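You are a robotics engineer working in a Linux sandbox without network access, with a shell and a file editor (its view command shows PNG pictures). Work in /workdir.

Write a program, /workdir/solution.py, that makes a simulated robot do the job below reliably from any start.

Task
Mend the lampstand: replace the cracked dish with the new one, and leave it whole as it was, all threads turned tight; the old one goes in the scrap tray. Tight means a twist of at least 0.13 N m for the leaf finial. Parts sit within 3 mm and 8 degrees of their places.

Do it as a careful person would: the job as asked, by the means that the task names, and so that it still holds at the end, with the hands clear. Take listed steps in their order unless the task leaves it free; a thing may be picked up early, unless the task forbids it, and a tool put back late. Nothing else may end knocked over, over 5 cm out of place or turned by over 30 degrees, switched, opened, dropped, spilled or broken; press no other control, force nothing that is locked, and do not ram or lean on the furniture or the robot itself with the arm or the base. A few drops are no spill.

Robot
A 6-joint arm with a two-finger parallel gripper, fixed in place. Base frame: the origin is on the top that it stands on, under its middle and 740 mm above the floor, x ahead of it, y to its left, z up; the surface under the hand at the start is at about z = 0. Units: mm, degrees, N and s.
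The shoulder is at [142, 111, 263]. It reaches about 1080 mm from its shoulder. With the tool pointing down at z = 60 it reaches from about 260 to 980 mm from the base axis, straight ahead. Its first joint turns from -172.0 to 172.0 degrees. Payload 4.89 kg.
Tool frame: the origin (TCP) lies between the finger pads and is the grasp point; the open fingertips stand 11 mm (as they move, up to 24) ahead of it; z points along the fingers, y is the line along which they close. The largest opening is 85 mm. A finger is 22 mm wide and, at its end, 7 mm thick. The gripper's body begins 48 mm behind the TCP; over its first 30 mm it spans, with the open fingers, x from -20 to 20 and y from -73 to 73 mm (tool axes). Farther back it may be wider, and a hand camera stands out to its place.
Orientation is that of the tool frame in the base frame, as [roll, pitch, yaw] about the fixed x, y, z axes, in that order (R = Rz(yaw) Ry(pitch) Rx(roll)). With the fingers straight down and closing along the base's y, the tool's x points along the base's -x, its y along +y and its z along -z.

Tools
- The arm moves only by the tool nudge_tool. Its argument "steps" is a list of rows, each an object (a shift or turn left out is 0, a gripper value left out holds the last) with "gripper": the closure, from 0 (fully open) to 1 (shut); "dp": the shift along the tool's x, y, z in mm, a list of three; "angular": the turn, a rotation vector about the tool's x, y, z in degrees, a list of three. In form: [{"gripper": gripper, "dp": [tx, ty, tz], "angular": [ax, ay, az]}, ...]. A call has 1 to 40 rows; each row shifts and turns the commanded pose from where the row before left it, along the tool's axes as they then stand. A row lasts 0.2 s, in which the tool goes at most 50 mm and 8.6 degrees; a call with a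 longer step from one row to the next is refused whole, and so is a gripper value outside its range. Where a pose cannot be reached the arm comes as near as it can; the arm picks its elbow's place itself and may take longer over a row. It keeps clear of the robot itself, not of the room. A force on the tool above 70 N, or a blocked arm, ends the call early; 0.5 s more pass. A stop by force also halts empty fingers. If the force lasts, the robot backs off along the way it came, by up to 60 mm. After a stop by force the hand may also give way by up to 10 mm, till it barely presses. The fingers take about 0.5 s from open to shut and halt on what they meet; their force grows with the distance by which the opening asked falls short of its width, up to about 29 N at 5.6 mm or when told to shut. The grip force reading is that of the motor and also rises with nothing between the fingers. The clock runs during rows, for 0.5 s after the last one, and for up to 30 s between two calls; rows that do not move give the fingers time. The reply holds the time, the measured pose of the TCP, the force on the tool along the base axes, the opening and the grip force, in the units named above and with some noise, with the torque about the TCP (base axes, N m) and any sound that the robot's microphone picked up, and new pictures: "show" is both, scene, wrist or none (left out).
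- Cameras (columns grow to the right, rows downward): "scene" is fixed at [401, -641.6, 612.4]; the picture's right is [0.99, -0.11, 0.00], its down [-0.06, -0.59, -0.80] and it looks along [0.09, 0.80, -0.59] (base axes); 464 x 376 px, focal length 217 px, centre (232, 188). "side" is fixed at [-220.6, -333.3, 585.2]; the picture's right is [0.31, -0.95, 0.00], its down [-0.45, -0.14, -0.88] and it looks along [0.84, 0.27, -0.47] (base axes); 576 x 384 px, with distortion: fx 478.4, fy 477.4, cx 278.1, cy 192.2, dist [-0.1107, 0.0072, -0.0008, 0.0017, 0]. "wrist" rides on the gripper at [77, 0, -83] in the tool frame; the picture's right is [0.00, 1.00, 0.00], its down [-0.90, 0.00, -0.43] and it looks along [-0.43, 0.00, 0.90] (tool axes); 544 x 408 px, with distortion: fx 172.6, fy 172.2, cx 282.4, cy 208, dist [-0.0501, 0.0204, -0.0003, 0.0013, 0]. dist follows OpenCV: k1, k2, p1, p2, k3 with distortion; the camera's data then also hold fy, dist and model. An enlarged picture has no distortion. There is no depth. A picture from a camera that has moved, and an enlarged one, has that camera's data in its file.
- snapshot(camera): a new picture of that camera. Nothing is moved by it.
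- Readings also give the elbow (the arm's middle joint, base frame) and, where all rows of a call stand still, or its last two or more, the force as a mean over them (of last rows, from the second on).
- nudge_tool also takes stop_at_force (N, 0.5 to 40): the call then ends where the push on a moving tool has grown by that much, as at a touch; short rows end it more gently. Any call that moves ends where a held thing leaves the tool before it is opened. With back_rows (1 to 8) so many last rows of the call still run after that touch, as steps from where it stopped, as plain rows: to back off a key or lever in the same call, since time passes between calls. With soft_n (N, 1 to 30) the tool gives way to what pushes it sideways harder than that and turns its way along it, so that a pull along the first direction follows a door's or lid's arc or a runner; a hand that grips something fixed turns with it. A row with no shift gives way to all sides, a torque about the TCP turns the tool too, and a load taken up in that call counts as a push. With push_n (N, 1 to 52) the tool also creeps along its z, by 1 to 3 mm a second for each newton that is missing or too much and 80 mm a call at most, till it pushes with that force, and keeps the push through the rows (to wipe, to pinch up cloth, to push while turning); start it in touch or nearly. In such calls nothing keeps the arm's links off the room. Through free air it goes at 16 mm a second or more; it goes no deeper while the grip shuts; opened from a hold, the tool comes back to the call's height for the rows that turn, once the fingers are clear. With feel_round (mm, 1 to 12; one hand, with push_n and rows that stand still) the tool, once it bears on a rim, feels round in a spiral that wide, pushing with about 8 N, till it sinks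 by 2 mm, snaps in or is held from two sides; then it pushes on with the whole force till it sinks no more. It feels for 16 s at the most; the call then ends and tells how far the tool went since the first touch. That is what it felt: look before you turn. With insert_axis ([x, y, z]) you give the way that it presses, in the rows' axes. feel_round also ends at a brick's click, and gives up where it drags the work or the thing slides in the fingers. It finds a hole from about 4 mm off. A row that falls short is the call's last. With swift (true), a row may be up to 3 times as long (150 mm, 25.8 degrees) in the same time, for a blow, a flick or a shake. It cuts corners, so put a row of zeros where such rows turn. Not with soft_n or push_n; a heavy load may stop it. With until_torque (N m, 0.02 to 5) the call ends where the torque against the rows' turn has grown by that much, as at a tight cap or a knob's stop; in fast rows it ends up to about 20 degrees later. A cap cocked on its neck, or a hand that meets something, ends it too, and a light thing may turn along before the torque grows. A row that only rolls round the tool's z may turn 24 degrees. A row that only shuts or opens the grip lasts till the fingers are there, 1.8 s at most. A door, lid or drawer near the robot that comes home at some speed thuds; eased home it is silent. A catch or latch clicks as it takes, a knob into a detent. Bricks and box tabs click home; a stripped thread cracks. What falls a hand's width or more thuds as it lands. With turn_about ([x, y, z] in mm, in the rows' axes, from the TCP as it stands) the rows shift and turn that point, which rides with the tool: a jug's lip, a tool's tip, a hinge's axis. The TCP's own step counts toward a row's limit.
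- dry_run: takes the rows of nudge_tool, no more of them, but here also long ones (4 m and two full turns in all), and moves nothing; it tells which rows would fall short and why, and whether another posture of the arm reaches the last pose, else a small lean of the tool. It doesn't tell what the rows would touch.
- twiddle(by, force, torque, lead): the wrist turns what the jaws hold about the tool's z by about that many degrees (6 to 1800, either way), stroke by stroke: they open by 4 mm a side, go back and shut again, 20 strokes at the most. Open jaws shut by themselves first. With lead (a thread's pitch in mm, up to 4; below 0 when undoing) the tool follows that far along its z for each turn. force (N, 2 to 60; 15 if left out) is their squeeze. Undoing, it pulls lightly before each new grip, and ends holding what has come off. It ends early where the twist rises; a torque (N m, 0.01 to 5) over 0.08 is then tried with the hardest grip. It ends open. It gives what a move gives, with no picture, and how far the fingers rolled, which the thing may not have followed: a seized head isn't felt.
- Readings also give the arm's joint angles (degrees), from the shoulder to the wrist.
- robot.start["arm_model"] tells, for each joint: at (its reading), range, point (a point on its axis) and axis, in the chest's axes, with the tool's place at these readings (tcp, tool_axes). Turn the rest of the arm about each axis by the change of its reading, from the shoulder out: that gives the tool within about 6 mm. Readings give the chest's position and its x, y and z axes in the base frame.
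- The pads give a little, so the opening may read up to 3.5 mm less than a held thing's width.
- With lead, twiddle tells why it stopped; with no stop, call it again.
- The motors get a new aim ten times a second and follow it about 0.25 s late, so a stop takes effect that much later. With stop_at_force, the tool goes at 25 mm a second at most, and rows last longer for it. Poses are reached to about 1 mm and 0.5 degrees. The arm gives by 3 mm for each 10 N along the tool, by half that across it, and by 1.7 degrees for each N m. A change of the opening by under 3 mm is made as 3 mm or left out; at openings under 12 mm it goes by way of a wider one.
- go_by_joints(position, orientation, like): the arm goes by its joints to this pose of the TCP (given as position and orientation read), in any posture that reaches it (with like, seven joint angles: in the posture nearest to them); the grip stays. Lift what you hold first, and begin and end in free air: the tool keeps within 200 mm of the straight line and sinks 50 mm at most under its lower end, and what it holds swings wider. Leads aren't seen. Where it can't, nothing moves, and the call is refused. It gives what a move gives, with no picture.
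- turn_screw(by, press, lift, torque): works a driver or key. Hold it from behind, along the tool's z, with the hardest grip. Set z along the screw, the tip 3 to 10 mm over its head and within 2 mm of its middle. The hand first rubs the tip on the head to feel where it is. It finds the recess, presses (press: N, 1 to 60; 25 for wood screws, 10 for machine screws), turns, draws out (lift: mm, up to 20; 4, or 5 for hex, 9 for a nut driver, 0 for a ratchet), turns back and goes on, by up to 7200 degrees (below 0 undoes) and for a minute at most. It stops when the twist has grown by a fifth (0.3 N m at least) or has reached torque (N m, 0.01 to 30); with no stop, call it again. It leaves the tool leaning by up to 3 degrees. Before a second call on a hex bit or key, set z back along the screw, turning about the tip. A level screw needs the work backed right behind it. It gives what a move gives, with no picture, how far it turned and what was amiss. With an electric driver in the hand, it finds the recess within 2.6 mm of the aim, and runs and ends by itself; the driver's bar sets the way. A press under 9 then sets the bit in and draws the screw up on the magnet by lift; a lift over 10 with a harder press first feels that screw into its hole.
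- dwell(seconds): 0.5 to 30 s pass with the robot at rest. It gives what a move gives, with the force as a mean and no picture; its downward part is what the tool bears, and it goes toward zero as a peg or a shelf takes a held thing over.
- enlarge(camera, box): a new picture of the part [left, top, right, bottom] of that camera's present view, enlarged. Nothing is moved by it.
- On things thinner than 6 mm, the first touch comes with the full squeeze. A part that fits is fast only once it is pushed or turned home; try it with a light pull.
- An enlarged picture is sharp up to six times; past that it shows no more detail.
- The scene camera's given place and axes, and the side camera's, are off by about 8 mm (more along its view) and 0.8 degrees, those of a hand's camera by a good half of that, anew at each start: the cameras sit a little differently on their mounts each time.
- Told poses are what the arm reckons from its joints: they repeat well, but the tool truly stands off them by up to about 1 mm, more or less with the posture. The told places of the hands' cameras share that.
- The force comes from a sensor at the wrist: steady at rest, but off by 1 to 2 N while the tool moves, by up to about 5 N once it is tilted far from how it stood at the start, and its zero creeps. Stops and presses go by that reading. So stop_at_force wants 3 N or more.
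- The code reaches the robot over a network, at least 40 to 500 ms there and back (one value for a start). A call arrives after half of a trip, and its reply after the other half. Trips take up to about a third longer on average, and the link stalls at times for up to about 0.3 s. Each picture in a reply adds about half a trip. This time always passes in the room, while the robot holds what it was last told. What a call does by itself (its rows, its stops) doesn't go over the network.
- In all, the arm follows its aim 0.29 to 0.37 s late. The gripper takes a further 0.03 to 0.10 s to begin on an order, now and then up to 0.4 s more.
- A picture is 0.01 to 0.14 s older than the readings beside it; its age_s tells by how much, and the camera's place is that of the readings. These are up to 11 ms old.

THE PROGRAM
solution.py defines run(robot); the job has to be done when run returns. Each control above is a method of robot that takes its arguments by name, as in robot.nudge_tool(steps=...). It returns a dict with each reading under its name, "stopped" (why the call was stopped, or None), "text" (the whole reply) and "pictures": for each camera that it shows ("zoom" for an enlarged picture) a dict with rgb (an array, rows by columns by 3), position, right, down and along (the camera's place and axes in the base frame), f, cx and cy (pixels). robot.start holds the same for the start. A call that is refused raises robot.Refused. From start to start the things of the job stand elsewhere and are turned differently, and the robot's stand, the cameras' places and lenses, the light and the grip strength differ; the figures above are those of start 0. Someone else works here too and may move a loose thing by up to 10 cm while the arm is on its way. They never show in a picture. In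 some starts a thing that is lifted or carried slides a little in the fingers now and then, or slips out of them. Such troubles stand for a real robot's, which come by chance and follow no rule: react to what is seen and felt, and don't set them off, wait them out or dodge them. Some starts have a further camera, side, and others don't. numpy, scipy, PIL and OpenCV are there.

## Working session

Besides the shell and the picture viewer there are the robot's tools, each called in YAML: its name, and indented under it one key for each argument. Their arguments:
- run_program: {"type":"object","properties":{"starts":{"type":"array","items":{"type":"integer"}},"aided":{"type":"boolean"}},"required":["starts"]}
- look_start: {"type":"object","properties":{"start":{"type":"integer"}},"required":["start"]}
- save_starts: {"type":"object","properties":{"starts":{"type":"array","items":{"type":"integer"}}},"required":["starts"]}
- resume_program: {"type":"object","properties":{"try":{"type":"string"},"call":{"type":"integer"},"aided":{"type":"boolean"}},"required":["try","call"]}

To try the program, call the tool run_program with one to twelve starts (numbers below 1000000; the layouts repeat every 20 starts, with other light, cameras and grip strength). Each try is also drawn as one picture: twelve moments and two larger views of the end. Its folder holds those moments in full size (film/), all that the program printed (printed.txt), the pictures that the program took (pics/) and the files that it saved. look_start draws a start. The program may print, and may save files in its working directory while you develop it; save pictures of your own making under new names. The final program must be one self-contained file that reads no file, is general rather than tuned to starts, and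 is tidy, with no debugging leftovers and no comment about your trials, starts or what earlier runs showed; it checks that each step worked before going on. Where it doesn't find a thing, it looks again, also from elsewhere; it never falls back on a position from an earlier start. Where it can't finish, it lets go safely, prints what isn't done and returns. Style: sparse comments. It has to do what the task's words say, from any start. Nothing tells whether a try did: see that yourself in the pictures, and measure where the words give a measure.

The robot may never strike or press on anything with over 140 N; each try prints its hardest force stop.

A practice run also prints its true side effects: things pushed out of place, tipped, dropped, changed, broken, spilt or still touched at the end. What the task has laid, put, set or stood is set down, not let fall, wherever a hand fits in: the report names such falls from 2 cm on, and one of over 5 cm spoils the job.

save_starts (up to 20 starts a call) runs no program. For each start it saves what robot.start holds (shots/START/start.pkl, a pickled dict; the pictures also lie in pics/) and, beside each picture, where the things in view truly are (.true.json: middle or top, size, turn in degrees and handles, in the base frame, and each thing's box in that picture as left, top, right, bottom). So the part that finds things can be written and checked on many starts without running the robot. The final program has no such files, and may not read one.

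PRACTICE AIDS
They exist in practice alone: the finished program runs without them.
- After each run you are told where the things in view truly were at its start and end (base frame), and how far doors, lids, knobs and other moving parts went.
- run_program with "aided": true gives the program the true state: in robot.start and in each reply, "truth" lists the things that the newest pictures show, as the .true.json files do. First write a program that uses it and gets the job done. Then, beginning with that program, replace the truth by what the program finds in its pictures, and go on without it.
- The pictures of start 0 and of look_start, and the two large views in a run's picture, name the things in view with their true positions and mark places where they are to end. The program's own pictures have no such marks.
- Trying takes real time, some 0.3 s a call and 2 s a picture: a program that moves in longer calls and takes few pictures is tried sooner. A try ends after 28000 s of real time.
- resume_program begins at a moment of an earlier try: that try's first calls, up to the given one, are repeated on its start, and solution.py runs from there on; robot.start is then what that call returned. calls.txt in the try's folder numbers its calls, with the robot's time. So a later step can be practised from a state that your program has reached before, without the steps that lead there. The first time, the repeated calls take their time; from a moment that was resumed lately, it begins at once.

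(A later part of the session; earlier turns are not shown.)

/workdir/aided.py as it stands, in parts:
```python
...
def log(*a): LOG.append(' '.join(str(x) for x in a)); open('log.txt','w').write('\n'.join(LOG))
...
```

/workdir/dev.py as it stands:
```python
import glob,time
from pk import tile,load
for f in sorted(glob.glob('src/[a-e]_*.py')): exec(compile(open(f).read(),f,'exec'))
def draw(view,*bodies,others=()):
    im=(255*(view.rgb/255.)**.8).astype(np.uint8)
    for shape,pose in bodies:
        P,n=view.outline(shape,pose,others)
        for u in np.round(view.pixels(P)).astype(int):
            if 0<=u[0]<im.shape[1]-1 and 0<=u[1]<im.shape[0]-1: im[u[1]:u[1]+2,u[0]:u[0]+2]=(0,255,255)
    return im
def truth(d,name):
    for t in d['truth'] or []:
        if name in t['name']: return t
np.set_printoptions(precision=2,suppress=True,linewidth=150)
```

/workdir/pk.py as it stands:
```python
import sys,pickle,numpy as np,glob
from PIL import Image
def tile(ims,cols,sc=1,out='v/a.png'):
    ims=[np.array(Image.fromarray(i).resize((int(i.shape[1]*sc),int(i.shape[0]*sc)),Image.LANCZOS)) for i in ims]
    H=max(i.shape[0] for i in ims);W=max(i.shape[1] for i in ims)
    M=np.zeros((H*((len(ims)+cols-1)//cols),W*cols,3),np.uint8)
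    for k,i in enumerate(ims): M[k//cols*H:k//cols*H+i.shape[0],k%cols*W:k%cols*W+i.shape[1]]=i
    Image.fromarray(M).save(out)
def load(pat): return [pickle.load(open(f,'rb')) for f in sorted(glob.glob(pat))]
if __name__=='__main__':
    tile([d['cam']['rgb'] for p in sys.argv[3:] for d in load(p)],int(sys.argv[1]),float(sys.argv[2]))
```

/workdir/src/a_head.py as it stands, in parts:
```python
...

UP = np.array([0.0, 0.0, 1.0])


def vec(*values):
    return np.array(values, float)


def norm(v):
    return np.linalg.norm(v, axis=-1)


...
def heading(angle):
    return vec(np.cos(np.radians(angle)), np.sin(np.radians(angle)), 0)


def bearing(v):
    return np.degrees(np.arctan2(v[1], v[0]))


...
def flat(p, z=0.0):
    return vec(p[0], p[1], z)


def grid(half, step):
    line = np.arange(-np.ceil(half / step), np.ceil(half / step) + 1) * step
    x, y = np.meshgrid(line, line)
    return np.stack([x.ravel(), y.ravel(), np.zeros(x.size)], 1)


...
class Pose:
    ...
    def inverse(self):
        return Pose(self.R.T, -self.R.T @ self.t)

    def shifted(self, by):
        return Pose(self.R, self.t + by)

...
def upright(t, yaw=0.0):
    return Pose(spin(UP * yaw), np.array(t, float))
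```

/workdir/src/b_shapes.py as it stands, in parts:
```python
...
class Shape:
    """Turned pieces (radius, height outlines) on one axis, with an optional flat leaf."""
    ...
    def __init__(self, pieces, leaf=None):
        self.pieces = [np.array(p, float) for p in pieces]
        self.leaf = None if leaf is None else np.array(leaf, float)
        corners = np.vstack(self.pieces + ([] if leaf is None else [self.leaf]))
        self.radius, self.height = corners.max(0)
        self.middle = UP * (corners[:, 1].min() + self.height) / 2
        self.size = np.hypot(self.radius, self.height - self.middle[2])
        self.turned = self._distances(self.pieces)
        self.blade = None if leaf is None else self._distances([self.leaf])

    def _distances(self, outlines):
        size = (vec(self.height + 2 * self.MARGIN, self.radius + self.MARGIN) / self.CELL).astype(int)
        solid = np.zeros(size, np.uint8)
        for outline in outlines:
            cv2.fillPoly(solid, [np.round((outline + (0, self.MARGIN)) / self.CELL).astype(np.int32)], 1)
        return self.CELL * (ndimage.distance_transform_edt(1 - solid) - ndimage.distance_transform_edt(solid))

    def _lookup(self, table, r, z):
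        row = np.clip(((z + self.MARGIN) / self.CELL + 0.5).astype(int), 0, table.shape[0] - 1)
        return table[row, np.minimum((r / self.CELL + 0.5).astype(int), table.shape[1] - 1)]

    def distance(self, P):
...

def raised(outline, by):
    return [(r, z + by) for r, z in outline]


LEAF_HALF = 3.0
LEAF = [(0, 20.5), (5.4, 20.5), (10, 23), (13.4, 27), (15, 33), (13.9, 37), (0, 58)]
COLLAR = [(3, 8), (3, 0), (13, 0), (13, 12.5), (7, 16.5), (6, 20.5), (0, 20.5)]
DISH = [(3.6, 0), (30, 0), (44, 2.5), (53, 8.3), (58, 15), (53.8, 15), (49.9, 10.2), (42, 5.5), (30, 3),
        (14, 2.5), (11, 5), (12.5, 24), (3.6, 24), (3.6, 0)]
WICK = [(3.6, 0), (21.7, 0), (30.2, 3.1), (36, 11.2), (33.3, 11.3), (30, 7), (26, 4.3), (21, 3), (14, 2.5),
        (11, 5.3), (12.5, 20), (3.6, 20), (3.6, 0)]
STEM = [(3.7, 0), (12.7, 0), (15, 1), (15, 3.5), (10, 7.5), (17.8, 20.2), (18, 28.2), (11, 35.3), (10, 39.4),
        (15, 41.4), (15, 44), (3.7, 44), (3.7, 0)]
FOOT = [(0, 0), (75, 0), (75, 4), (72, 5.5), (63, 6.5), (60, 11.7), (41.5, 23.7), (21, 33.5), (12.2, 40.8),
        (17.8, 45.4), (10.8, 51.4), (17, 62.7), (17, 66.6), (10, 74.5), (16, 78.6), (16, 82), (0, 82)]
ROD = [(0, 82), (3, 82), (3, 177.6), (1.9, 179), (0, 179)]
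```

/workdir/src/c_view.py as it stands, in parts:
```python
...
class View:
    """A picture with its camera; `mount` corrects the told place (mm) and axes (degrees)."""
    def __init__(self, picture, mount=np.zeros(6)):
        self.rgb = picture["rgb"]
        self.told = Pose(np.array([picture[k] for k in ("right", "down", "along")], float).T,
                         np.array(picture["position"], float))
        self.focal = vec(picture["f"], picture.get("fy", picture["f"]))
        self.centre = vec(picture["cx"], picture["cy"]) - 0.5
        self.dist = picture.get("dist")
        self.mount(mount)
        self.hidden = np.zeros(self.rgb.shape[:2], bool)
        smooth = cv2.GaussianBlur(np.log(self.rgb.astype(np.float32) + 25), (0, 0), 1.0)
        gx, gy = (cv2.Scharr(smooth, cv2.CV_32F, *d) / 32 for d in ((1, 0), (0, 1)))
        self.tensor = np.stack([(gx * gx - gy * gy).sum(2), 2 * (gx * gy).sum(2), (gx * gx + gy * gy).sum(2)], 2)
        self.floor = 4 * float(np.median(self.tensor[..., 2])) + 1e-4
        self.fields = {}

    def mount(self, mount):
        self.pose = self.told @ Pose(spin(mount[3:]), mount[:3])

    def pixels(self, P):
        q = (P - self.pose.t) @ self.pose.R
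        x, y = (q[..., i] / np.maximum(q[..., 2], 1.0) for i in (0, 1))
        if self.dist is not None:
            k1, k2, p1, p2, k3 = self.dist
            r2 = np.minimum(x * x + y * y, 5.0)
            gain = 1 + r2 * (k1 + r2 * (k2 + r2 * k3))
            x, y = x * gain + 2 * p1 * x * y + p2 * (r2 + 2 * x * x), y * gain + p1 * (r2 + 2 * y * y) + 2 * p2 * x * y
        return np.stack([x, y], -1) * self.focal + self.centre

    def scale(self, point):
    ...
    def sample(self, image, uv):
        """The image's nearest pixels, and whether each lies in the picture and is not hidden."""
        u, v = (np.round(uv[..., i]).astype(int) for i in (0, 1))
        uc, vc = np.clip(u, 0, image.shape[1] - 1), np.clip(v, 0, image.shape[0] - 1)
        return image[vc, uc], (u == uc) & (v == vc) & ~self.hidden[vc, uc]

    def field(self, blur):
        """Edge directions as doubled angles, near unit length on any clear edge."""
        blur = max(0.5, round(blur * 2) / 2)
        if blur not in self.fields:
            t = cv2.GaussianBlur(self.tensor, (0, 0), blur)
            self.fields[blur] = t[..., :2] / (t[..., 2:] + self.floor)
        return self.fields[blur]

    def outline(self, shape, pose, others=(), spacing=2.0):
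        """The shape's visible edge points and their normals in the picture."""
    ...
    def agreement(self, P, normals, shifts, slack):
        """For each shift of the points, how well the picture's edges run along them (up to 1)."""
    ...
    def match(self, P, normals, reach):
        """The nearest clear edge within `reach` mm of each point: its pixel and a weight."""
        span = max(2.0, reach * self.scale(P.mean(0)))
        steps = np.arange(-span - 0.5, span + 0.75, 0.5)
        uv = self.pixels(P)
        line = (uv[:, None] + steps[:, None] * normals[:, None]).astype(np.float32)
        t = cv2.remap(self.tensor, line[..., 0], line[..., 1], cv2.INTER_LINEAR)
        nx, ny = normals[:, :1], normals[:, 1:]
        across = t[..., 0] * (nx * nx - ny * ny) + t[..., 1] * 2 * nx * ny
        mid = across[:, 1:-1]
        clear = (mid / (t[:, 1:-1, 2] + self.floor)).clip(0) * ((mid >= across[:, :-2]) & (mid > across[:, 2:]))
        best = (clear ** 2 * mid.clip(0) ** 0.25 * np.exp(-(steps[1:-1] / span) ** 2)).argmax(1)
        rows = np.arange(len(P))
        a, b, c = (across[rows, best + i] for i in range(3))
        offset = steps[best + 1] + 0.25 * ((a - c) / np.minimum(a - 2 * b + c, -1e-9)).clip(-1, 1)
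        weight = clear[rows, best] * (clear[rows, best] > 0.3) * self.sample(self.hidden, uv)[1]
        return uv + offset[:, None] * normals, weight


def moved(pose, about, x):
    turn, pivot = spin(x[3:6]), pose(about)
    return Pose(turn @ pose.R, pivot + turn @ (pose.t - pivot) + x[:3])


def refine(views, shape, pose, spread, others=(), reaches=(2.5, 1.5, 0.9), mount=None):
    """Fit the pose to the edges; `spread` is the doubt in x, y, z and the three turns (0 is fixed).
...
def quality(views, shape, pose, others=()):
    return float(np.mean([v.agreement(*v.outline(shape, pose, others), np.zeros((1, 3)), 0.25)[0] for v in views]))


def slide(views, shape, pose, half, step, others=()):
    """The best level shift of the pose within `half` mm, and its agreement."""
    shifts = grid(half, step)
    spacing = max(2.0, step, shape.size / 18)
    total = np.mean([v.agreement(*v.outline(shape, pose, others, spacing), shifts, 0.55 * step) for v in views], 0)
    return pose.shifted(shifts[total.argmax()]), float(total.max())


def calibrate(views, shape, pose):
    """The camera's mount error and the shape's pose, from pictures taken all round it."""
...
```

View /workdir/v/a.png

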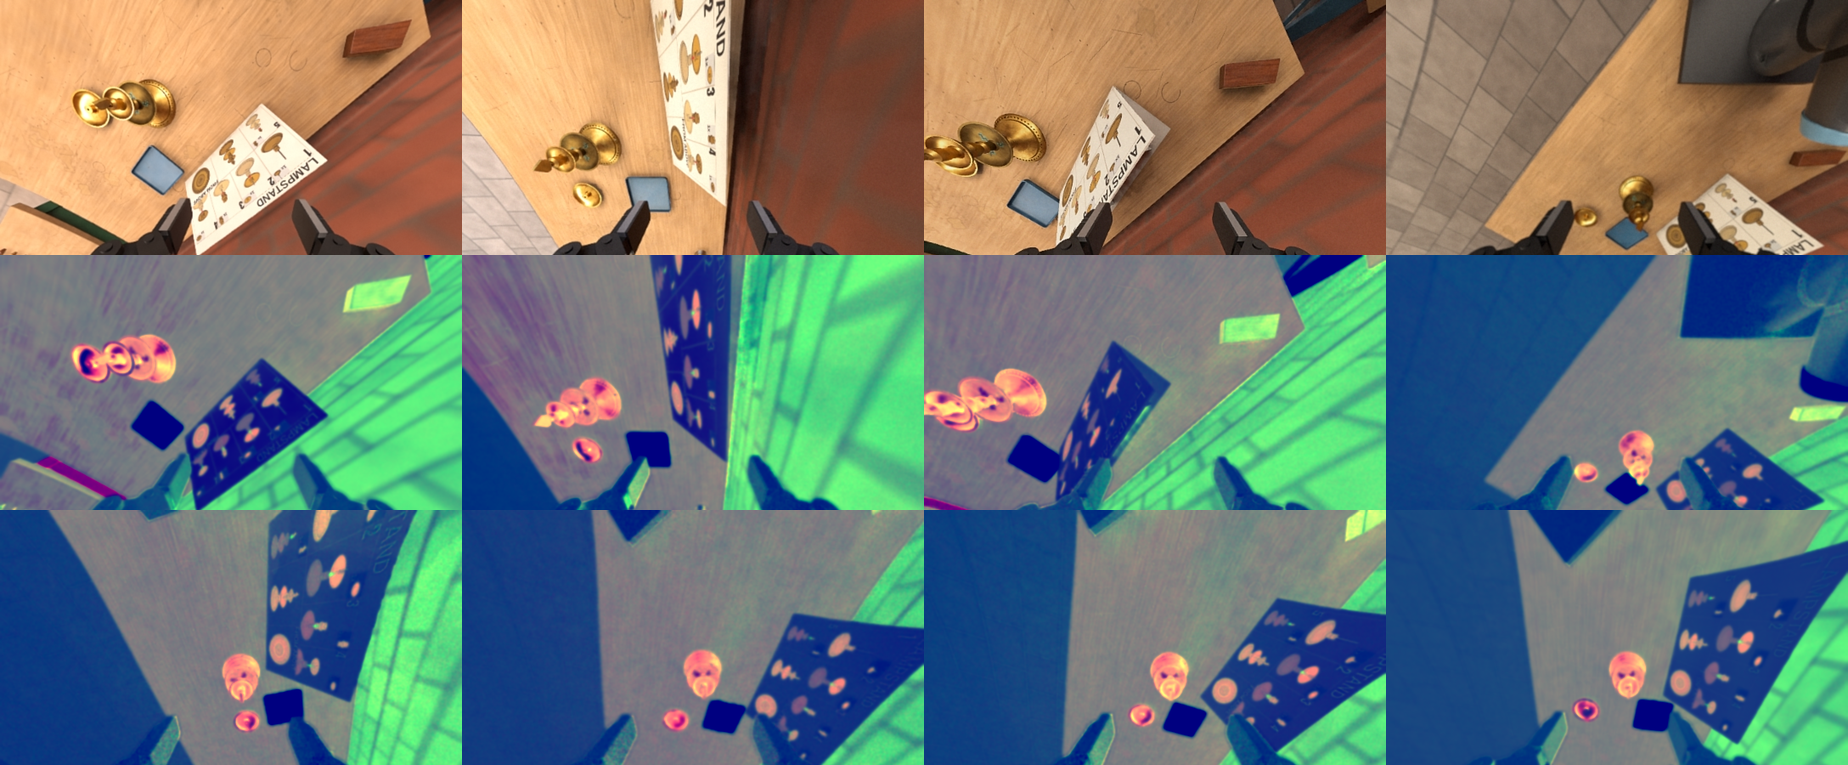

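```bash
cd /workdir; python3 - <<'E'
s=open('src/b_shapes.py').read()
s=s.replace('''        self.turned = self._distances(self.pieces)
''','''        ring = np.array([heading(a) for a in range(0, 360, 15)])
        self.hulls = [np.vstack([r * ring + z * UP for r, z in piece[i:i + 2]])
                      for piece in self.pieces for i in range(len(piece) - 1)]
        if leaf is not None:
            self.hulls.append(np.array([(s * x, y, z) for x, z in leaf for s in (-1, 1)
                                        for y in (-LEAF_HALF, LEAF_HALF)]))
        self.skin = np.unique(np.vstack(self.hulls).round(2), axis=0)
        self.turned = self._distances(self.pieces)
''')
s=s.replace('''        row = np.clip(((z + self.MARGIN) / self.CELL + 0.5).astype(int), 0, table.shape[0] - 1)
        return table[row, np.minimum((r / self.CELL + 0.5).astype(int), table.shape[1] - 1)]
''','''        row, col = ((z + self.MARGIN) / self.CELL + 0.5).astype(int), (r / self.CELL + 0.5).astype(int)
        near_row, near_col = row.clip(0, table.shape[0] - 1), col.clip(0, table.shape[1] - 1)
        return table[near_row, near_col] + 0.9 * self.CELL * np.maximum(abs(row - near_row), col - near_col)
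''')
s=s.replace('''def raised(outline, by):''','''class Fingers:
    """The fingers as boxes in the tool frame, for what they hide from the hand camera."""
    middle, size = vec(0, 0, -10), 70.0

    def __init__(self, gap):
        self.boxes = [(vec(0, gap / 2 + 7, 5), vec(12, 7.5, 20)), (vec(0, gap / 2 + 19, -40), vec(19, 16, 30))]

    def distance(self, P):
        folded = np.stack([P[..., 0], abs(P[..., 1]), P[..., 2]], -1)
        return np.min([(abs(folded - centre) - half).max(-1) for centre, half in self.boxes], 0)


@dataclass
class Part:
    shape: Shape
    seat: float  # height of its underside on the lamp
    hold: float  # height of the grip above its underside
    tilt: float  # of the hand, so that the rod passes beside the palm
    width: float
    opening: float


def raised(outline, by):''')
s+='''ROD_TOP = 179.0
ROD_TIP = Shape([[(0, 165), (3, 165)] + ROD[2:]])
STAND = Shape([FOOT, ROD])
WHOLE = Shape([FOOT, raised(DISH, 82), raised(STEM, 106), raised(WICK, 150), raised(COLLAR, 170)], raised(LEAF, 170))

FINIAL, WICK_DISH, VASE, OLD, NEW = "leaf finial", "small wick dish", "vase stem", "cracked dish", "new dish"
PARTS = {
    FINIAL: Part(Shape([COLLAR], LEAF), seat=170, hold=32, tilt=0, width=6, opening=46),
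    WICK_DISH: Part(Shape([WICK]), seat=150, hold=13, tilt=0, width=23, opening=35),
    VASE: Part(Shape([STEM]), seat=106, hold=22, tilt=0, width=35, opening=52),
    OLD: Part(Shape([DISH]), seat=82, hold=18.5, tilt=-27, width=23, opening=38),
    NEW: Part(Shape([DISH]), seat=82, hold=18.5, tilt=-27, width=23, opening=38),
}
TRAY_SIDE, TRAY_FLOOR, TRAY_WALL = 160.0, 4.0, 18.0
'''
open('src/b_shapes.py','w').write(s)

s=open('src/c_view.py').read()
s=s.replace("        self.hidden = np.zeros(self.rgb.shape[:2], bool)\n","")
s=s.replace('''        self.fields = {}
''','''        self.fields = {}
        self.wood, self.brass, self.blue = self._colours()

    def _colours(self):
        level = np.log(cv2.GaussianBlur(self.rgb.astype(np.float32), (0, 0), 1.0) + 8)
        red, yellow = level[..., 0] - level[..., 1], level[..., 1] - level[..., 2]
        red0, yellow0 = 0.3, 0.39
        for tolerance in (0.16, 0.1):
            near = (abs(red - red0) < tolerance) & (abs(yellow - yellow0) < tolerance)
            if near.mean() > 0.08:
                red0, yellow0 = np.median(red[near]), np.median(yellow[near])
        wood = (abs(red - red0) < 0.13) & (abs(yellow - yellow0) < 0.15)
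        brass = (yellow > yellow0 + 0.2) & (red < red0 + 0.6 * (yellow - yellow0))
        return wood, ndimage.binary_fill_holes(ndimage.binary_closing(brass, iterations=2)), (red < -0.08) & (yellow < 0)
''')
s=s.replace('''and whether each lies in the picture and is not hidden."""''','''and whether each lies in the picture."""''').replace(" & ~self.hidden[vc, uc]","").replace("self.sample(self.hidden, uv)[1]","self.sample(self.wood, uv)[1]")
s=s.replace('''    def field(self, blur):''','''    def on_plane(self, uv, z):
        k = np.array([[self.focal[0], 0, self.centre[0]], [0, self.focal[1], self.centre[1]], [0, 0, 1]])
        xy = cv2.undistortPoints(np.array(uv, float).reshape(-1, 1, 2), k, self.dist)[:, 0]
        rays = np.c_[xy, np.ones(len(xy))] @ self.pose.R.T
        return self.pose.t + rays * ((z - self.pose.t[2]) / np.minimum(rays[:, 2:], -1e-3))

    def silhouette(self, shape, pose):
        mask = np.zeros(self.wood.shape, np.uint8)
        for hull in shape.hulls:
            corners = np.round(self.pixels(pose(hull)).clip(-5000, 5000)).astype(np.int32)
            cv2.fillConvexPoly(mask, cv2.convexHull(corners), 1)
        return mask > 0

    def field(self, blur):''')
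s+='''

def candidates(view, shape, count=3):
    """Likely places of an upright brass shape anywhere within reach, with their agreement."""
    places = grid(1000, 8)
    places = places[(norm(places) > 250) & (norm(places) < 1000)]
    inside = shape.skin[::max(1, len(shape.skin) // 40)] * (0.8, 0.8, 1)
    for points in (shape.middle[None], inside):
        brass, seen = view.sample(view.brass, view.pixels(places[:, None] + points))
        cover = (brass & seen).mean(1)
        places, cover = places[cover > 0.6], cover[cover > 0.6]
    found = []
    while len(places) and len(found) < 25:
        start = places[cover.argmax()]
        pose, score = slide([view], shape, upright(start), 24, 3.0)
        found.append((score, pose))
        far = abs(places - start).max(1) > 24
        places, cover = places[far], cover[far]
    best = []
    for score, pose in sorted(found, key=lambda f: -f[0]):
        if all(norm(pose.t - other.t) > 50 for _, other in best):
            best.append((score, pose))
    return best[:count]


def see_tray(view):
    """The pose of the blue square tray, if all of its outline is in the picture."""
    labels, count = ndimage.label(ndimage.binary_closing(view.blue, iterations=2))
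    for label in range(1, count + 1):
        v, u = np.nonzero(labels == label)
        if len(u) < 150:
            continue
        points = view.on_plane(np.c_[u, v], 0.6 * TRAY_WALL)[:, :2].astype(np.float32)
        centre, sides, angle = cv2.minAreaRect(points)
        if abs(vec(*sides) - TRAY_SIDE - 4).max() < 14 and norm(vec(*centre)) < 1050:
            return upright(flat(centre), angle)
    return None


def see_held(view, shape, expected, gap):
    """The held part's pose and its agreement; `view` and `expected` are in the tool frame."""
    fingers = [(Fingers(gap), upright(vec(0, 0, 0)))]
    shifts = grid(12, 1.5)[:, [0, 2, 1]]
    pivot = expected.inverse()(vec(0, 0, GRIP_DEPTH))
    tries = []
    for angle in (0, -6, 6, -12, 12, -20, 20):
        pose = moved(expected, pivot, vec(0, 0, 0, 0, angle, 0))
        score = view.agreement(*view.outline(shape, pose, fingers), shifts, 0.8) - 0.004 * (norm(shifts) + abs(angle))
        tries.append((score.max(), pose.shifted(shifts[score.argmax()])))
    starts = [expected] + [pose for _, pose in sorted(tries, key=lambda t: -t[0])[:3]]
    fits = [refine([view], shape, pose, (1, 0.4, 1, 0.5, 1.5, 1), fingers) for pose in starts]
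    scores = [quality([view], shape, pose, fingers) for pose in fits]
    best = int(np.argmax(scores + vec(0.04, 0, 0, 0)))
    return fits[best], scores[best]
'''
open('src/c_view.py','w').write(s)
s=open('src/a_head.py').read()
s=s.replace("UP = np.array([0.0, 0.0, 1.0])\n","UP = np.array([0.0, 0.0, 1.0])\nGRIP_DEPTH = 18.0  # how far ahead of the TCP the pads bear on a part\n")
open('src/a_head.py','w').write(s)
E
cat > t4.py <<'E'
from dev import *
import pickle,json
for s in range(20):
    st=pickle.load(open(f'shots/{s}/start.pkl','rb')); th={t['name']:t for f in glob.glob(f'shots/{s}/pics/*.true.json') for t in json.load(open(f))['things']}
    L=flat(th['vase stem']['centre']); N=flat(th['new dish']['centre']); T=flat(th['scrap tray']['top']); t0=time.time(); o=''
    for c,p in st['pictures'].items():
        v=View(p); o+=' | '+c[:2]+' '+' '.join('%.2f@%d'%(q,norm(x.t-L)) for q,x in candidates(v,WHOLE,2))
        if c=='wrist':
            o+=' N '+' '.join('%.2f@%d'%(q,norm(x.t-N)) for q,x in candidates(v,PARTS[NEW].shape,2)); t=see_tray(v); o+=' T %s'%(None if t is None else int(norm(t.t-T)))
    print(s,o,'%.0fs'%(time.time()-t0))
M=pickle.load(open('mounts.pkl','rb')); ims=[]
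for s in (0,2):
    D=load(f'runs/008_start{s}/*cal.pkl'); V=[View(d['cam']) for d in D]; t=truth(D[0],'finial'); L,m=calibrate(V,WHOLE,upright(flat(t['centre']),t['yaw'])); print(L.t,L.yaw,m,quality(V,WHOLE,L))
    for tag,name in dict(fin=FINIAL,small=WICK_DISH,stem=VASE,old=OLD,new=NEW).items():
        for d in load(f'runs/008_start{s}/*held2_{tag}.pkl'):
            tool=Pose(d['R'],d['p']); v=View(d['cam']); v.told=tool.inverse()@v.told; v.mount(m)
            h=dict(fin=32,small=14,stem=22,old=19,new=19)[tag]; y=bearing(d['R'][:,1])-90
            e=tool.inverse()@upright(tool(vec(0,0,18))-UP*h,y)
            p,q=see_held(v,PARTS[name].shape,e,d['gap']); w=tool@p; t=truth(d,name)
            print(tag,'shift',p.t-e.t,'lean %.1f q %.2f'%(w.lean,q),'vs truth',w(PARTS[name].shape.middle)-t['centre'] if t else None)
            if s==0 and len(ims)<8: ims.append(draw(v,(PARTS[name].shape,p),others=[(Fingers(d['gap']),upright([0,0,0]))]))
    for d in load(f'runs/008_start{s}/*_rod_*.pkl'):
        v=View(d['cam'],m); p=refine([v],ROD_TIP,slide([v],ROD_TIP,L,3,.4)[0],(1,1,0,0,0,0),reaches=(.8,.5)); print('rod',p.t,quality([v],ROD_TIP,p))
tile(ims,4,.8)
E
python3 t4.py
```

```text
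0  | sc 0.48@9 0.19@982 | wr 0.50@7 0.25@69 N 0.59@7 0.59@333 T None | si 0.47@8 0.16@142 1s
1  | sc 0.49@9 0.17@248 | wr 0.52@19 0.20@56 N 0.56@120 0.56@19 T None | si 0.45@11 0.18@260 1s
2  | sc 0.51@21 0.24@102 | wr 0.38@11 0.19@77 N 0.71@2 0.40@229 T None | si 0.48@11 0.20@207 1s
3  | sc 0.44@3 0.19@63 | wr 0.57@6 0.22@88 N 0.61@8 0.43@190 T 10 | si 0.51@10 0.22@258 1s
4  | sc 0.49@18 0.20@77 | wr 0.18@64 0.15@199 N 0.68@2 0.48@417 T 11 | si 0.58@13 0.23@141 1s
5  | sc 0.60@11 0.24@245 | wr 0.54@11 0.18@55 N 0.58@17 0.41@177 T None | si 0.49@21 0.27@191 1s
6  | sc 0.60@5 0.22@63 | wr 0.55@9 0.24@67 N 0.45@376 0.36@133 T 15 | si 0.52@15 0.15@176 1s
7  | sc 0.55@20 0.21@996 | wr 0.56@8 0.15@62 N 0.65@9 0.63@462 T 4 | si 0.53@19 0.23@139 1s
8  | sc 0.44@14 0.18@99 | wr 0.54@6 0.23@94 N 0.50@200 0.41@322 T None | si 0.49@17 0.17@189 1s
9  | sc 0.48@11 0.25@78 | wr 0.56@8 0.18@76 N 0.63@12 0.48@193 T None | si 0.46@4 0.30@202 1s
10  | sc 0.49@11 0.22@99 | wr 0.67@3 0.31@128 N 0.71@2 0.70@435 T 9 | si 0.52@18 0.21@160 1s
11  | sc 0.54@9 0.20@60 | wr 0.52@8 0.19@101 N 0.68@12 0.49@114 T 6 | si 0.45@38 0.14@263 1s
12  | sc 0.51@6 0.20@97 | wr 0.62@6 0.24@161 N 0.69@5 0.68@426 T None | si 0.51@7 0.20@160 1s
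13  | sc 0.48@4 0.19@82 | wr 0.60@3 0.22@95 N 0.56@21 0.42@135 T 5 | si 0.45@6 0.28@212 2s
14  | sc 0.46@11 0.20@111 | wr 0.14@216 N 0.65@2 0.37@198 T 4 | si 0.44@26 0.21@247 1s
15  | sc 0.59@9 0.25@255 | wr 0.48@5 0.19@74 N 0.52@27 0.43@260 T None | si 0.56@19 0.23@164 1s
16  | sc 0.48@8 0.17@221 | wr 0.58@8 0.23@111 N 0.51@146 0.50@86 T 4 | si 0.47@6 0.30@195 1s
17  | sc 0.52@13 0.18@80 | wr 0.56@4 0.23@83 N 0.69@388 0.62@5 T 12 | si 0.45@6 0.34@214 1s
18  | sc 0.44@9 0.21@63 | wr 0.17@227 N 0.65@6 0.33@445 T 4 | si 0.41@16 0.25@206 1s
19  | sc 0.44@14 0.24@119 | wr 0.64@5 0.17@180 N 0.54@383 0.48@203 T 7 | si 0.44@9 0.22@261 1s
[601.08 -90.73  -0.3 ] 0.049198314454650935 [ 4.79 -0.28  4.56  0.09  0.09  0.05] 0.7349240540145396
fin shift [-2.16  0.09 -0.1 ] lean 2.0 q 0.71 vs truth [ 1.27 -0.35 -0.32]
small shift [-0.86  0.11  0.51] lean 0.1 q 0.87 vs truth [ 0.98 -1.11  0.49]
small shift [-0.15 -0.15 -0.64] lean 0.2 q 0.89 vs truth [ 0.98 -0.69  0.34]
stem shift [-0.08 -0.01 -1.11] lean 0.3 q 0.81 vs truth [ 0.74 -0.01  0.21]
stem shift [-0.6  -0.77  0.17] lean 0.5 q 0.85 vs truth [ 0.85 -0.11  0.03]
old shift [ 0.25 -0.46 -0.55] lean 0.8 q 0.81 vs truth [ 0.99 -0.45  0.03]
new shift [-2.59 -0.21  1.18] lean 0.2 q 0.77 vs truth [ 0.23 -0.26 -0.52]
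rod [601.38 -88.8   -0.3 ] 0.6208634321340123
rod [601.32 -89.19  -0.3 ] 0.6621736544644847
rod [601.43 -89.21  -0.3 ] 0.779634615886491
[ 572.36 -204.3    -0.91] -45.35468393007209 [-5.42  1.68  7.87  0.08 -0.03 -0.43] 0.7500781848276482
fin shift [0.16 0.22 1.01] lean 1.6 q 0.79 vs truth [-0.71  0.08 -0.62]
fin shift [-0.38 -0.05  0.51] lean 2.4 q 0.79 vs truth [ 0.07 -0.03  0.56]
small shift [0.55 0.05 1.34] lean 0.4 q 0.88 vs truth [-0.24  0.68 -0.15]
small shift [-0.1   0.17  0.7 ] lean 0.1 q 0.81 vs truth [-0.87  0.76 -0.3 ]
stem shift [1.18 0.39 0.09] lean 0.1 q 0.84 vs truth [-0.79  1.2  -0.49]
stem shift [0.63 0.25 0.58] lean 0.1 q 0.82 vs truth [-0.3   0.3   0.22]
old shift [0.2  0.31 0.3 ] lean 0.2 q 0.81 vs truth [-0.36  0.46 -0.19]
new shift [-0.24  0.21  0.56] lean 0.3 q 0.74 vs truth [ 0.04  0.25 -0.76]
rod [ 572.92 -204.34   -0.91] 0.6585370191254852
rod [ 572.55 -204.77   -0.91] 0.7082951740394483
rod [ 572.56 -204.56   -0.91] 0.8243208512104808
rod [ 572.77 -204.88   -0.91] 0.8908760813734187
```

View /workdir/v/a.png

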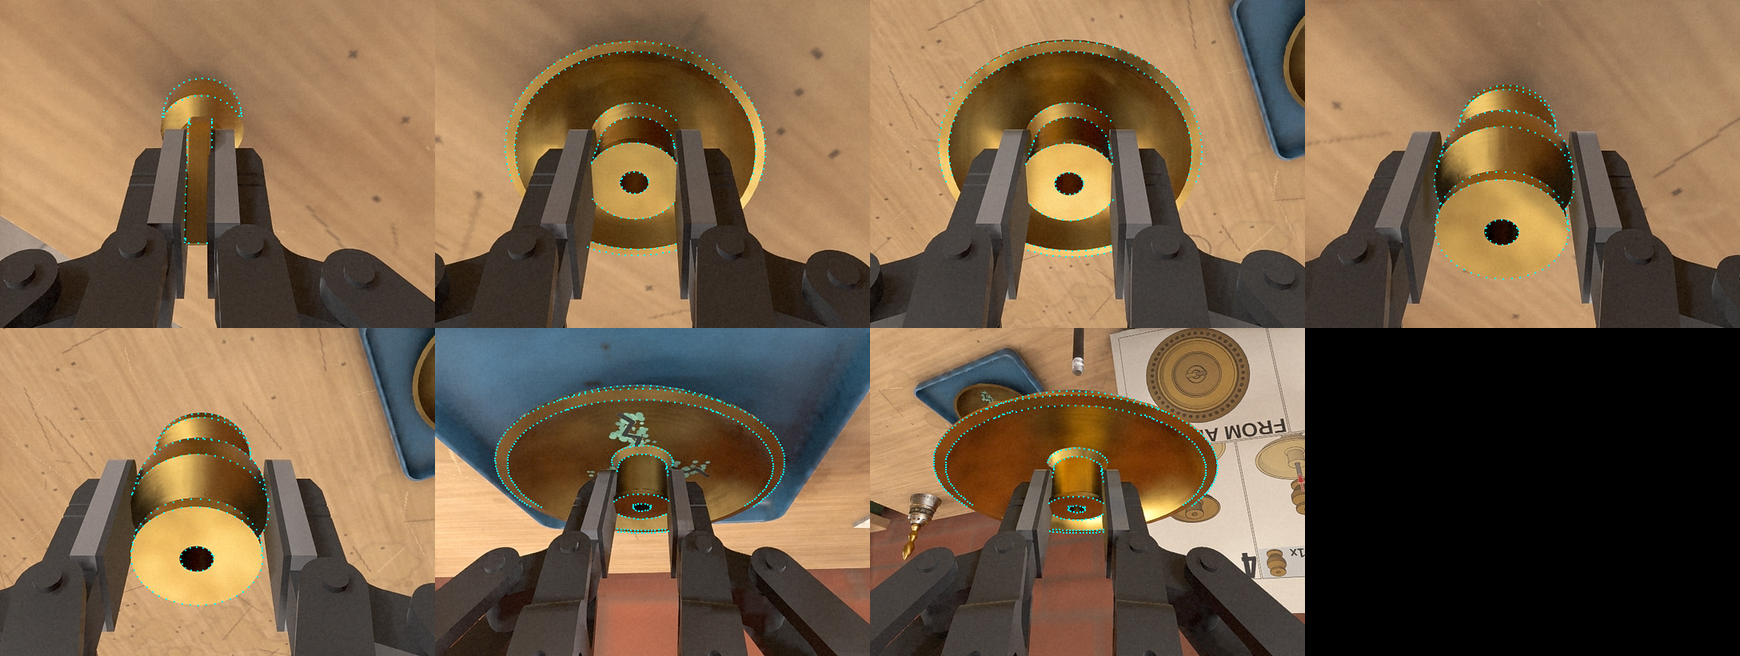

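```bash
cd /workdir && ls && wc -l src/*.py && cat src/a_head.py src/b_shapes.py
```

```text
aided.py
base.py
dev.py
mont.py
mounts.pkl
pics
pk.py
rect.py
runs
shots
show.py
solution.py
src
start0
t1.py
t2.py
t3.py
t4.py
v
   79 src/a_head.py
  132 src/b_shapes.py
  245 src/c_view.py
  456 total
"""Mend the lampstand: take it apart, swap the cracked dish and screw it together again.

Parts are found by matching their edges in the hand camera, whose mount is first
calibrated on the lamp. Units are mm, degrees and N; frames are the robot's base frame.
"""
from dataclasses import dataclass

import cv2
import numpy as np
from scipy import ndimage
from scipy.optimize import least_squares
from scipy.spatial.transform import Rotation

UP = np.array([0.0, 0.0, 1.0])
GRIP_DEPTH = 18.0  # how far ahead of the TCP the pads bear on a part


def vec(*values):
    return np.array(values, float)


def norm(v):
    return np.linalg.norm(v, axis=-1)


def spin(rotvec):
    return Rotation.from_rotvec(rotvec, degrees=True).as_matrix()


def heading(angle):
    return vec(np.cos(np.radians(angle)), np.sin(np.radians(angle)), 0)


def bearing(v):
    return np.degrees(np.arctan2(v[1], v[0]))


def wrap(angle, period=360.0):
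    return (angle + period / 2) % period - period / 2


def flat(p, z=0.0):
    return vec(p[0], p[1], z)


def grid(half, step):
    line = np.arange(-np.ceil(half / step), np.ceil(half / step) + 1) * step
    x, y = np.meshgrid(line, line)
    return np.stack([x.ravel(), y.ravel(), np.zeros(x.size)], 1)


@dataclass
class Pose:
    R: np.ndarray
    t: np.ndarray

    def __call__(self, points):
        return points @ self.R.T + self.t

    def __matmul__(self, other):
        return Pose(self.R @ other.R, self(other.t))

    def inverse(self):
        return Pose(self.R.T, -self.R.T @ self.t)

    def shifted(self, by):
        return Pose(self.R, self.t + by)

    @property
    def lean(self):
        return np.degrees(np.arccos(np.clip(self.R[2, 2], -1, 1)))

    @property
    def yaw(self):
        return bearing(self.R[:, 0])


def upright(t, yaw=0.0):
    return Pose(spin(UP * yaw), np.array(t, float))


# ---------------------------------------------------------------- the parts

class Shape:
    """Turned pieces (radius, height outlines) on one axis, with an optional flat leaf."""
    CELL, MARGIN = 0.25, 30.0

    def __init__(self, pieces, leaf=None):
        self.pieces = [np.array(p, float) for p in pieces]
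        self.leaf = None if leaf is None else np.array(leaf, float)
        corners = np.vstack(self.pieces + ([] if leaf is None else [self.leaf]))
        self.radius, self.height = corners.max(0)
        self.middle = UP * (corners[:, 1].min() + self.height) / 2
        self.size = np.hypot(self.radius, self.height - self.middle[2])
        ring = np.array([heading(a) for a in range(0, 360, 15)])
        self.hulls = [np.vstack([r * ring + z * UP for r, z in piece[i:i + 2]])
                      for piece in self.pieces for i in range(len(piece) - 1)]
        if leaf is not None:
            self.hulls.append(np.array([(s * x, y, z) for x, z in leaf for s in (-1, 1)
                                        for y in (-LEAF_HALF, LEAF_HALF)]))
        self.skin = np.unique(np.vstack(self.hulls).round(2), axis=0)
        self.turned = self._distances(self.pieces)
        self.blade = None if leaf is None else self._distances([self.leaf])

    def _distances(self, outlines):
        size = (vec(self.height + 2 * self.MARGIN, self.radius + self.MARGIN) / self.CELL).astype(int)
        solid = np.zeros(size, np.uint8)
        for outline in outlines:
            cv2.fillPoly(solid, [np.round((outline + (0, self.MARGIN)) / self.CELL).astype(np.int32)], 1)
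        return self.CELL * (ndimage.distance_transform_edt(1 - solid) - ndimage.distance_transform_edt(solid))

    def _lookup(self, table, r, z):
        row, col = ((z + self.MARGIN) / self.CELL + 0.5).astype(int), (r / self.CELL + 0.5).astype(int)
        near_row, near_col = row.clip(0, table.shape[0] - 1), col.clip(0, table.shape[1] - 1)
        return table[near_row, near_col] + 0.9 * self.CELL * np.maximum(abs(row - near_row), col - near_col)

    def distance(self, P):
        x, y, z = P[..., 0], P[..., 1], P[..., 2]
        d = self._lookup(self.turned, np.hypot(x, y), z)
        if self.leaf is not None:
            d = np.minimum(d, np.maximum(self._lookup(self.blade, abs(x), z), abs(y) - LEAF_HALF))
        return d

    def edges(self, eye, spacing):
        """Points and tangents of the creases and silhouettes for an eye in the shape's frame."""
        out = []
        rho, phi = max(np.hypot(eye[0], eye[1]), 1e-6), np.arctan2(eye[1], eye[0])

        def line(a, b):
            n = max(1, int(round(norm(b - a) / spacing)))
            out.append((a + np.outer((np.arange(n) + 0.5) / n, b - a), np.tile((b - a) / norm(b - a), (n, 1))))

        for piece in self.pieces:
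            along = np.diff(piece, axis=0)
            along /= norm(along)[:, None]
            normal = np.stack([along[:, 1], -along[:, 0]], 1)
            for i, (nr, nz) in enumerate(normal):
                (r, z), (r1, z1) = piece[i], piece[i + 1]
                if abs(nr) > 1e-6 and abs(c := (nr * r + nz * (z - eye[2])) / (nr * rho)) < 1:
                    for a in (phi + np.arccos(c), phi - np.arccos(c)):
                        line(vec(r * np.cos(a), r * np.sin(a), z), vec(r1 * np.cos(a), r1 * np.sin(a), z1))
                if i == 0 or r < 1:
                    continue
                a = np.linspace(0, 2 * np.pi, max(16, int(2 * np.pi * r / spacing)), endpoint=False)
                if along[i] @ along[i - 1] > np.cos(np.radians(38)):
                    facing = np.outer(rho * np.cos(a - phi) - r, normal[i - 1:i + 1, 0]) \
                        + (eye[2] - z) * normal[i - 1:i + 1, 1]
                    a = a[facing[:, 0] * facing[:, 1] < 0]
                out.append((np.stack([r * np.cos(a), r * np.sin(a), z + 0 * a], 1),
                            np.stack([-np.sin(a), np.cos(a), 0 * a], 1)))
        if self.leaf is not None:
            for (x, z), (x1, z1) in zip(self.leaf[1:-1], self.leaf[2:]):
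                for sx in (-1, 1):
                    for y in (-LEAF_HALF, LEAF_HALF):
                        line(vec(sx * x, y, z), vec(sx * x1, y, z1))
            line(vec(0, -LEAF_HALF, self.height), vec(0, LEAF_HALF, self.height))
        return np.vstack([p for p, _ in out]), np.vstack([t for _, t in out])


class Fingers:
    """The fingers as boxes in the tool frame, for what they hide from the hand camera."""
    middle, size = vec(0, 0, -10), 70.0

    def __init__(self, gap):
        self.boxes = [(vec(0, gap / 2 + 7, 5), vec(12, 7.5, 20)), (vec(0, gap / 2 + 19, -40), vec(19, 16, 30))]

    def distance(self, P):
        folded = np.stack([P[..., 0], abs(P[..., 1]), P[..., 2]], -1)
        return np.min([(abs(folded - centre) - half).max(-1) for centre, half in self.boxes], 0)


@dataclass
class Part:
    shape: Shape
    seat: float  # height of its underside on the lamp
    hold: float  # height of the grip above its underside
    tilt: float  # of the hand, so that the rod passes beside the palm
    width: float
    opening: float


def raised(outline, by):
    return [(r, z + by) for r, z in outline]


LEAF_HALF = 3.0
LEAF = [(0, 20.5), (5.4, 20.5), (10, 23), (13.4, 27), (15, 33), (13.9, 37), (0, 58)]
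COLLAR = [(3, 8), (3, 0), (13, 0), (13, 12.5), (7, 16.5), (6, 20.5), (0, 20.5)]
DISH = [(3.6, 0), (30, 0), (44, 2.5), (53, 8.3), (58, 15), (53.8, 15), (49.9, 10.2), (42, 5.5), (30, 3),
        (14, 2.5), (11, 5), (12.5, 24), (3.6, 24), (3.6, 0)]
WICK = [(3.6, 0), (21.7, 0), (30.2, 3.1), (36, 11.2), (33.3, 11.3), (30, 7), (26, 4.3), (21, 3), (14, 2.5),
        (11, 5.3), (12.5, 20), (3.6, 20), (3.6, 0)]
STEM = [(3.7, 0), (12.7, 0), (15, 1), (15, 3.5), (10, 7.5), (17.8, 20.2), (18, 28.2), (11, 35.3), (10, 39.4),
        (15, 41.4), (15, 44), (3.7, 44), (3.7, 0)]
FOOT = [(0, 0), (75, 0), (75, 4), (72, 5.5), (63, 6.5), (60, 11.7), (41.5, 23.7), (21, 33.5), (12.2, 40.8),
        (17.8, 45.4), (10.8, 51.4), (17, 62.7), (17, 66.6), (10, 74.5), (16, 78.6), (16, 82), (0, 82)]
ROD = [(0, 82), (3, 82), (3, 177.6), (1.9, 179), (0, 179)]
ROD_TOP = 179.0
ROD_TIP = Shape([[(0, 165), (3, 165)] + ROD[2:]])
STAND = Shape([FOOT, ROD])
WHOLE = Shape([FOOT, raised(DISH, 82), raised(STEM, 106), raised(WICK, 150), raised(COLLAR, 170)], raised(LEAF, 170))

FINIAL, WICK_DISH, VASE, OLD, NEW = "leaf finial", "small wick dish", "vase stem", "cracked dish", "new dish"
PARTS = {
    FINIAL: Part(Shape([COLLAR], LEAF), seat=170, hold=32, tilt=0, width=6, opening=46),
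    WICK_DISH: Part(Shape([WICK]), seat=150, hold=13, tilt=0, width=23, opening=35),
    VASE: Part(Shape([STEM]), seat=106, hold=22, tilt=0, width=35, opening=52),
    OLD: Part(Shape([DISH]), seat=82, hold=18.5, tilt=-27, width=23, opening=38),
    NEW: Part(Shape([DISH]), seat=82, hold=18.5, tilt=-27, width=23, opening=38),
}
TRAY_SIDE, TRAY_FLOOR, TRAY_WALL = 160.0, 4.0, 18.0
```

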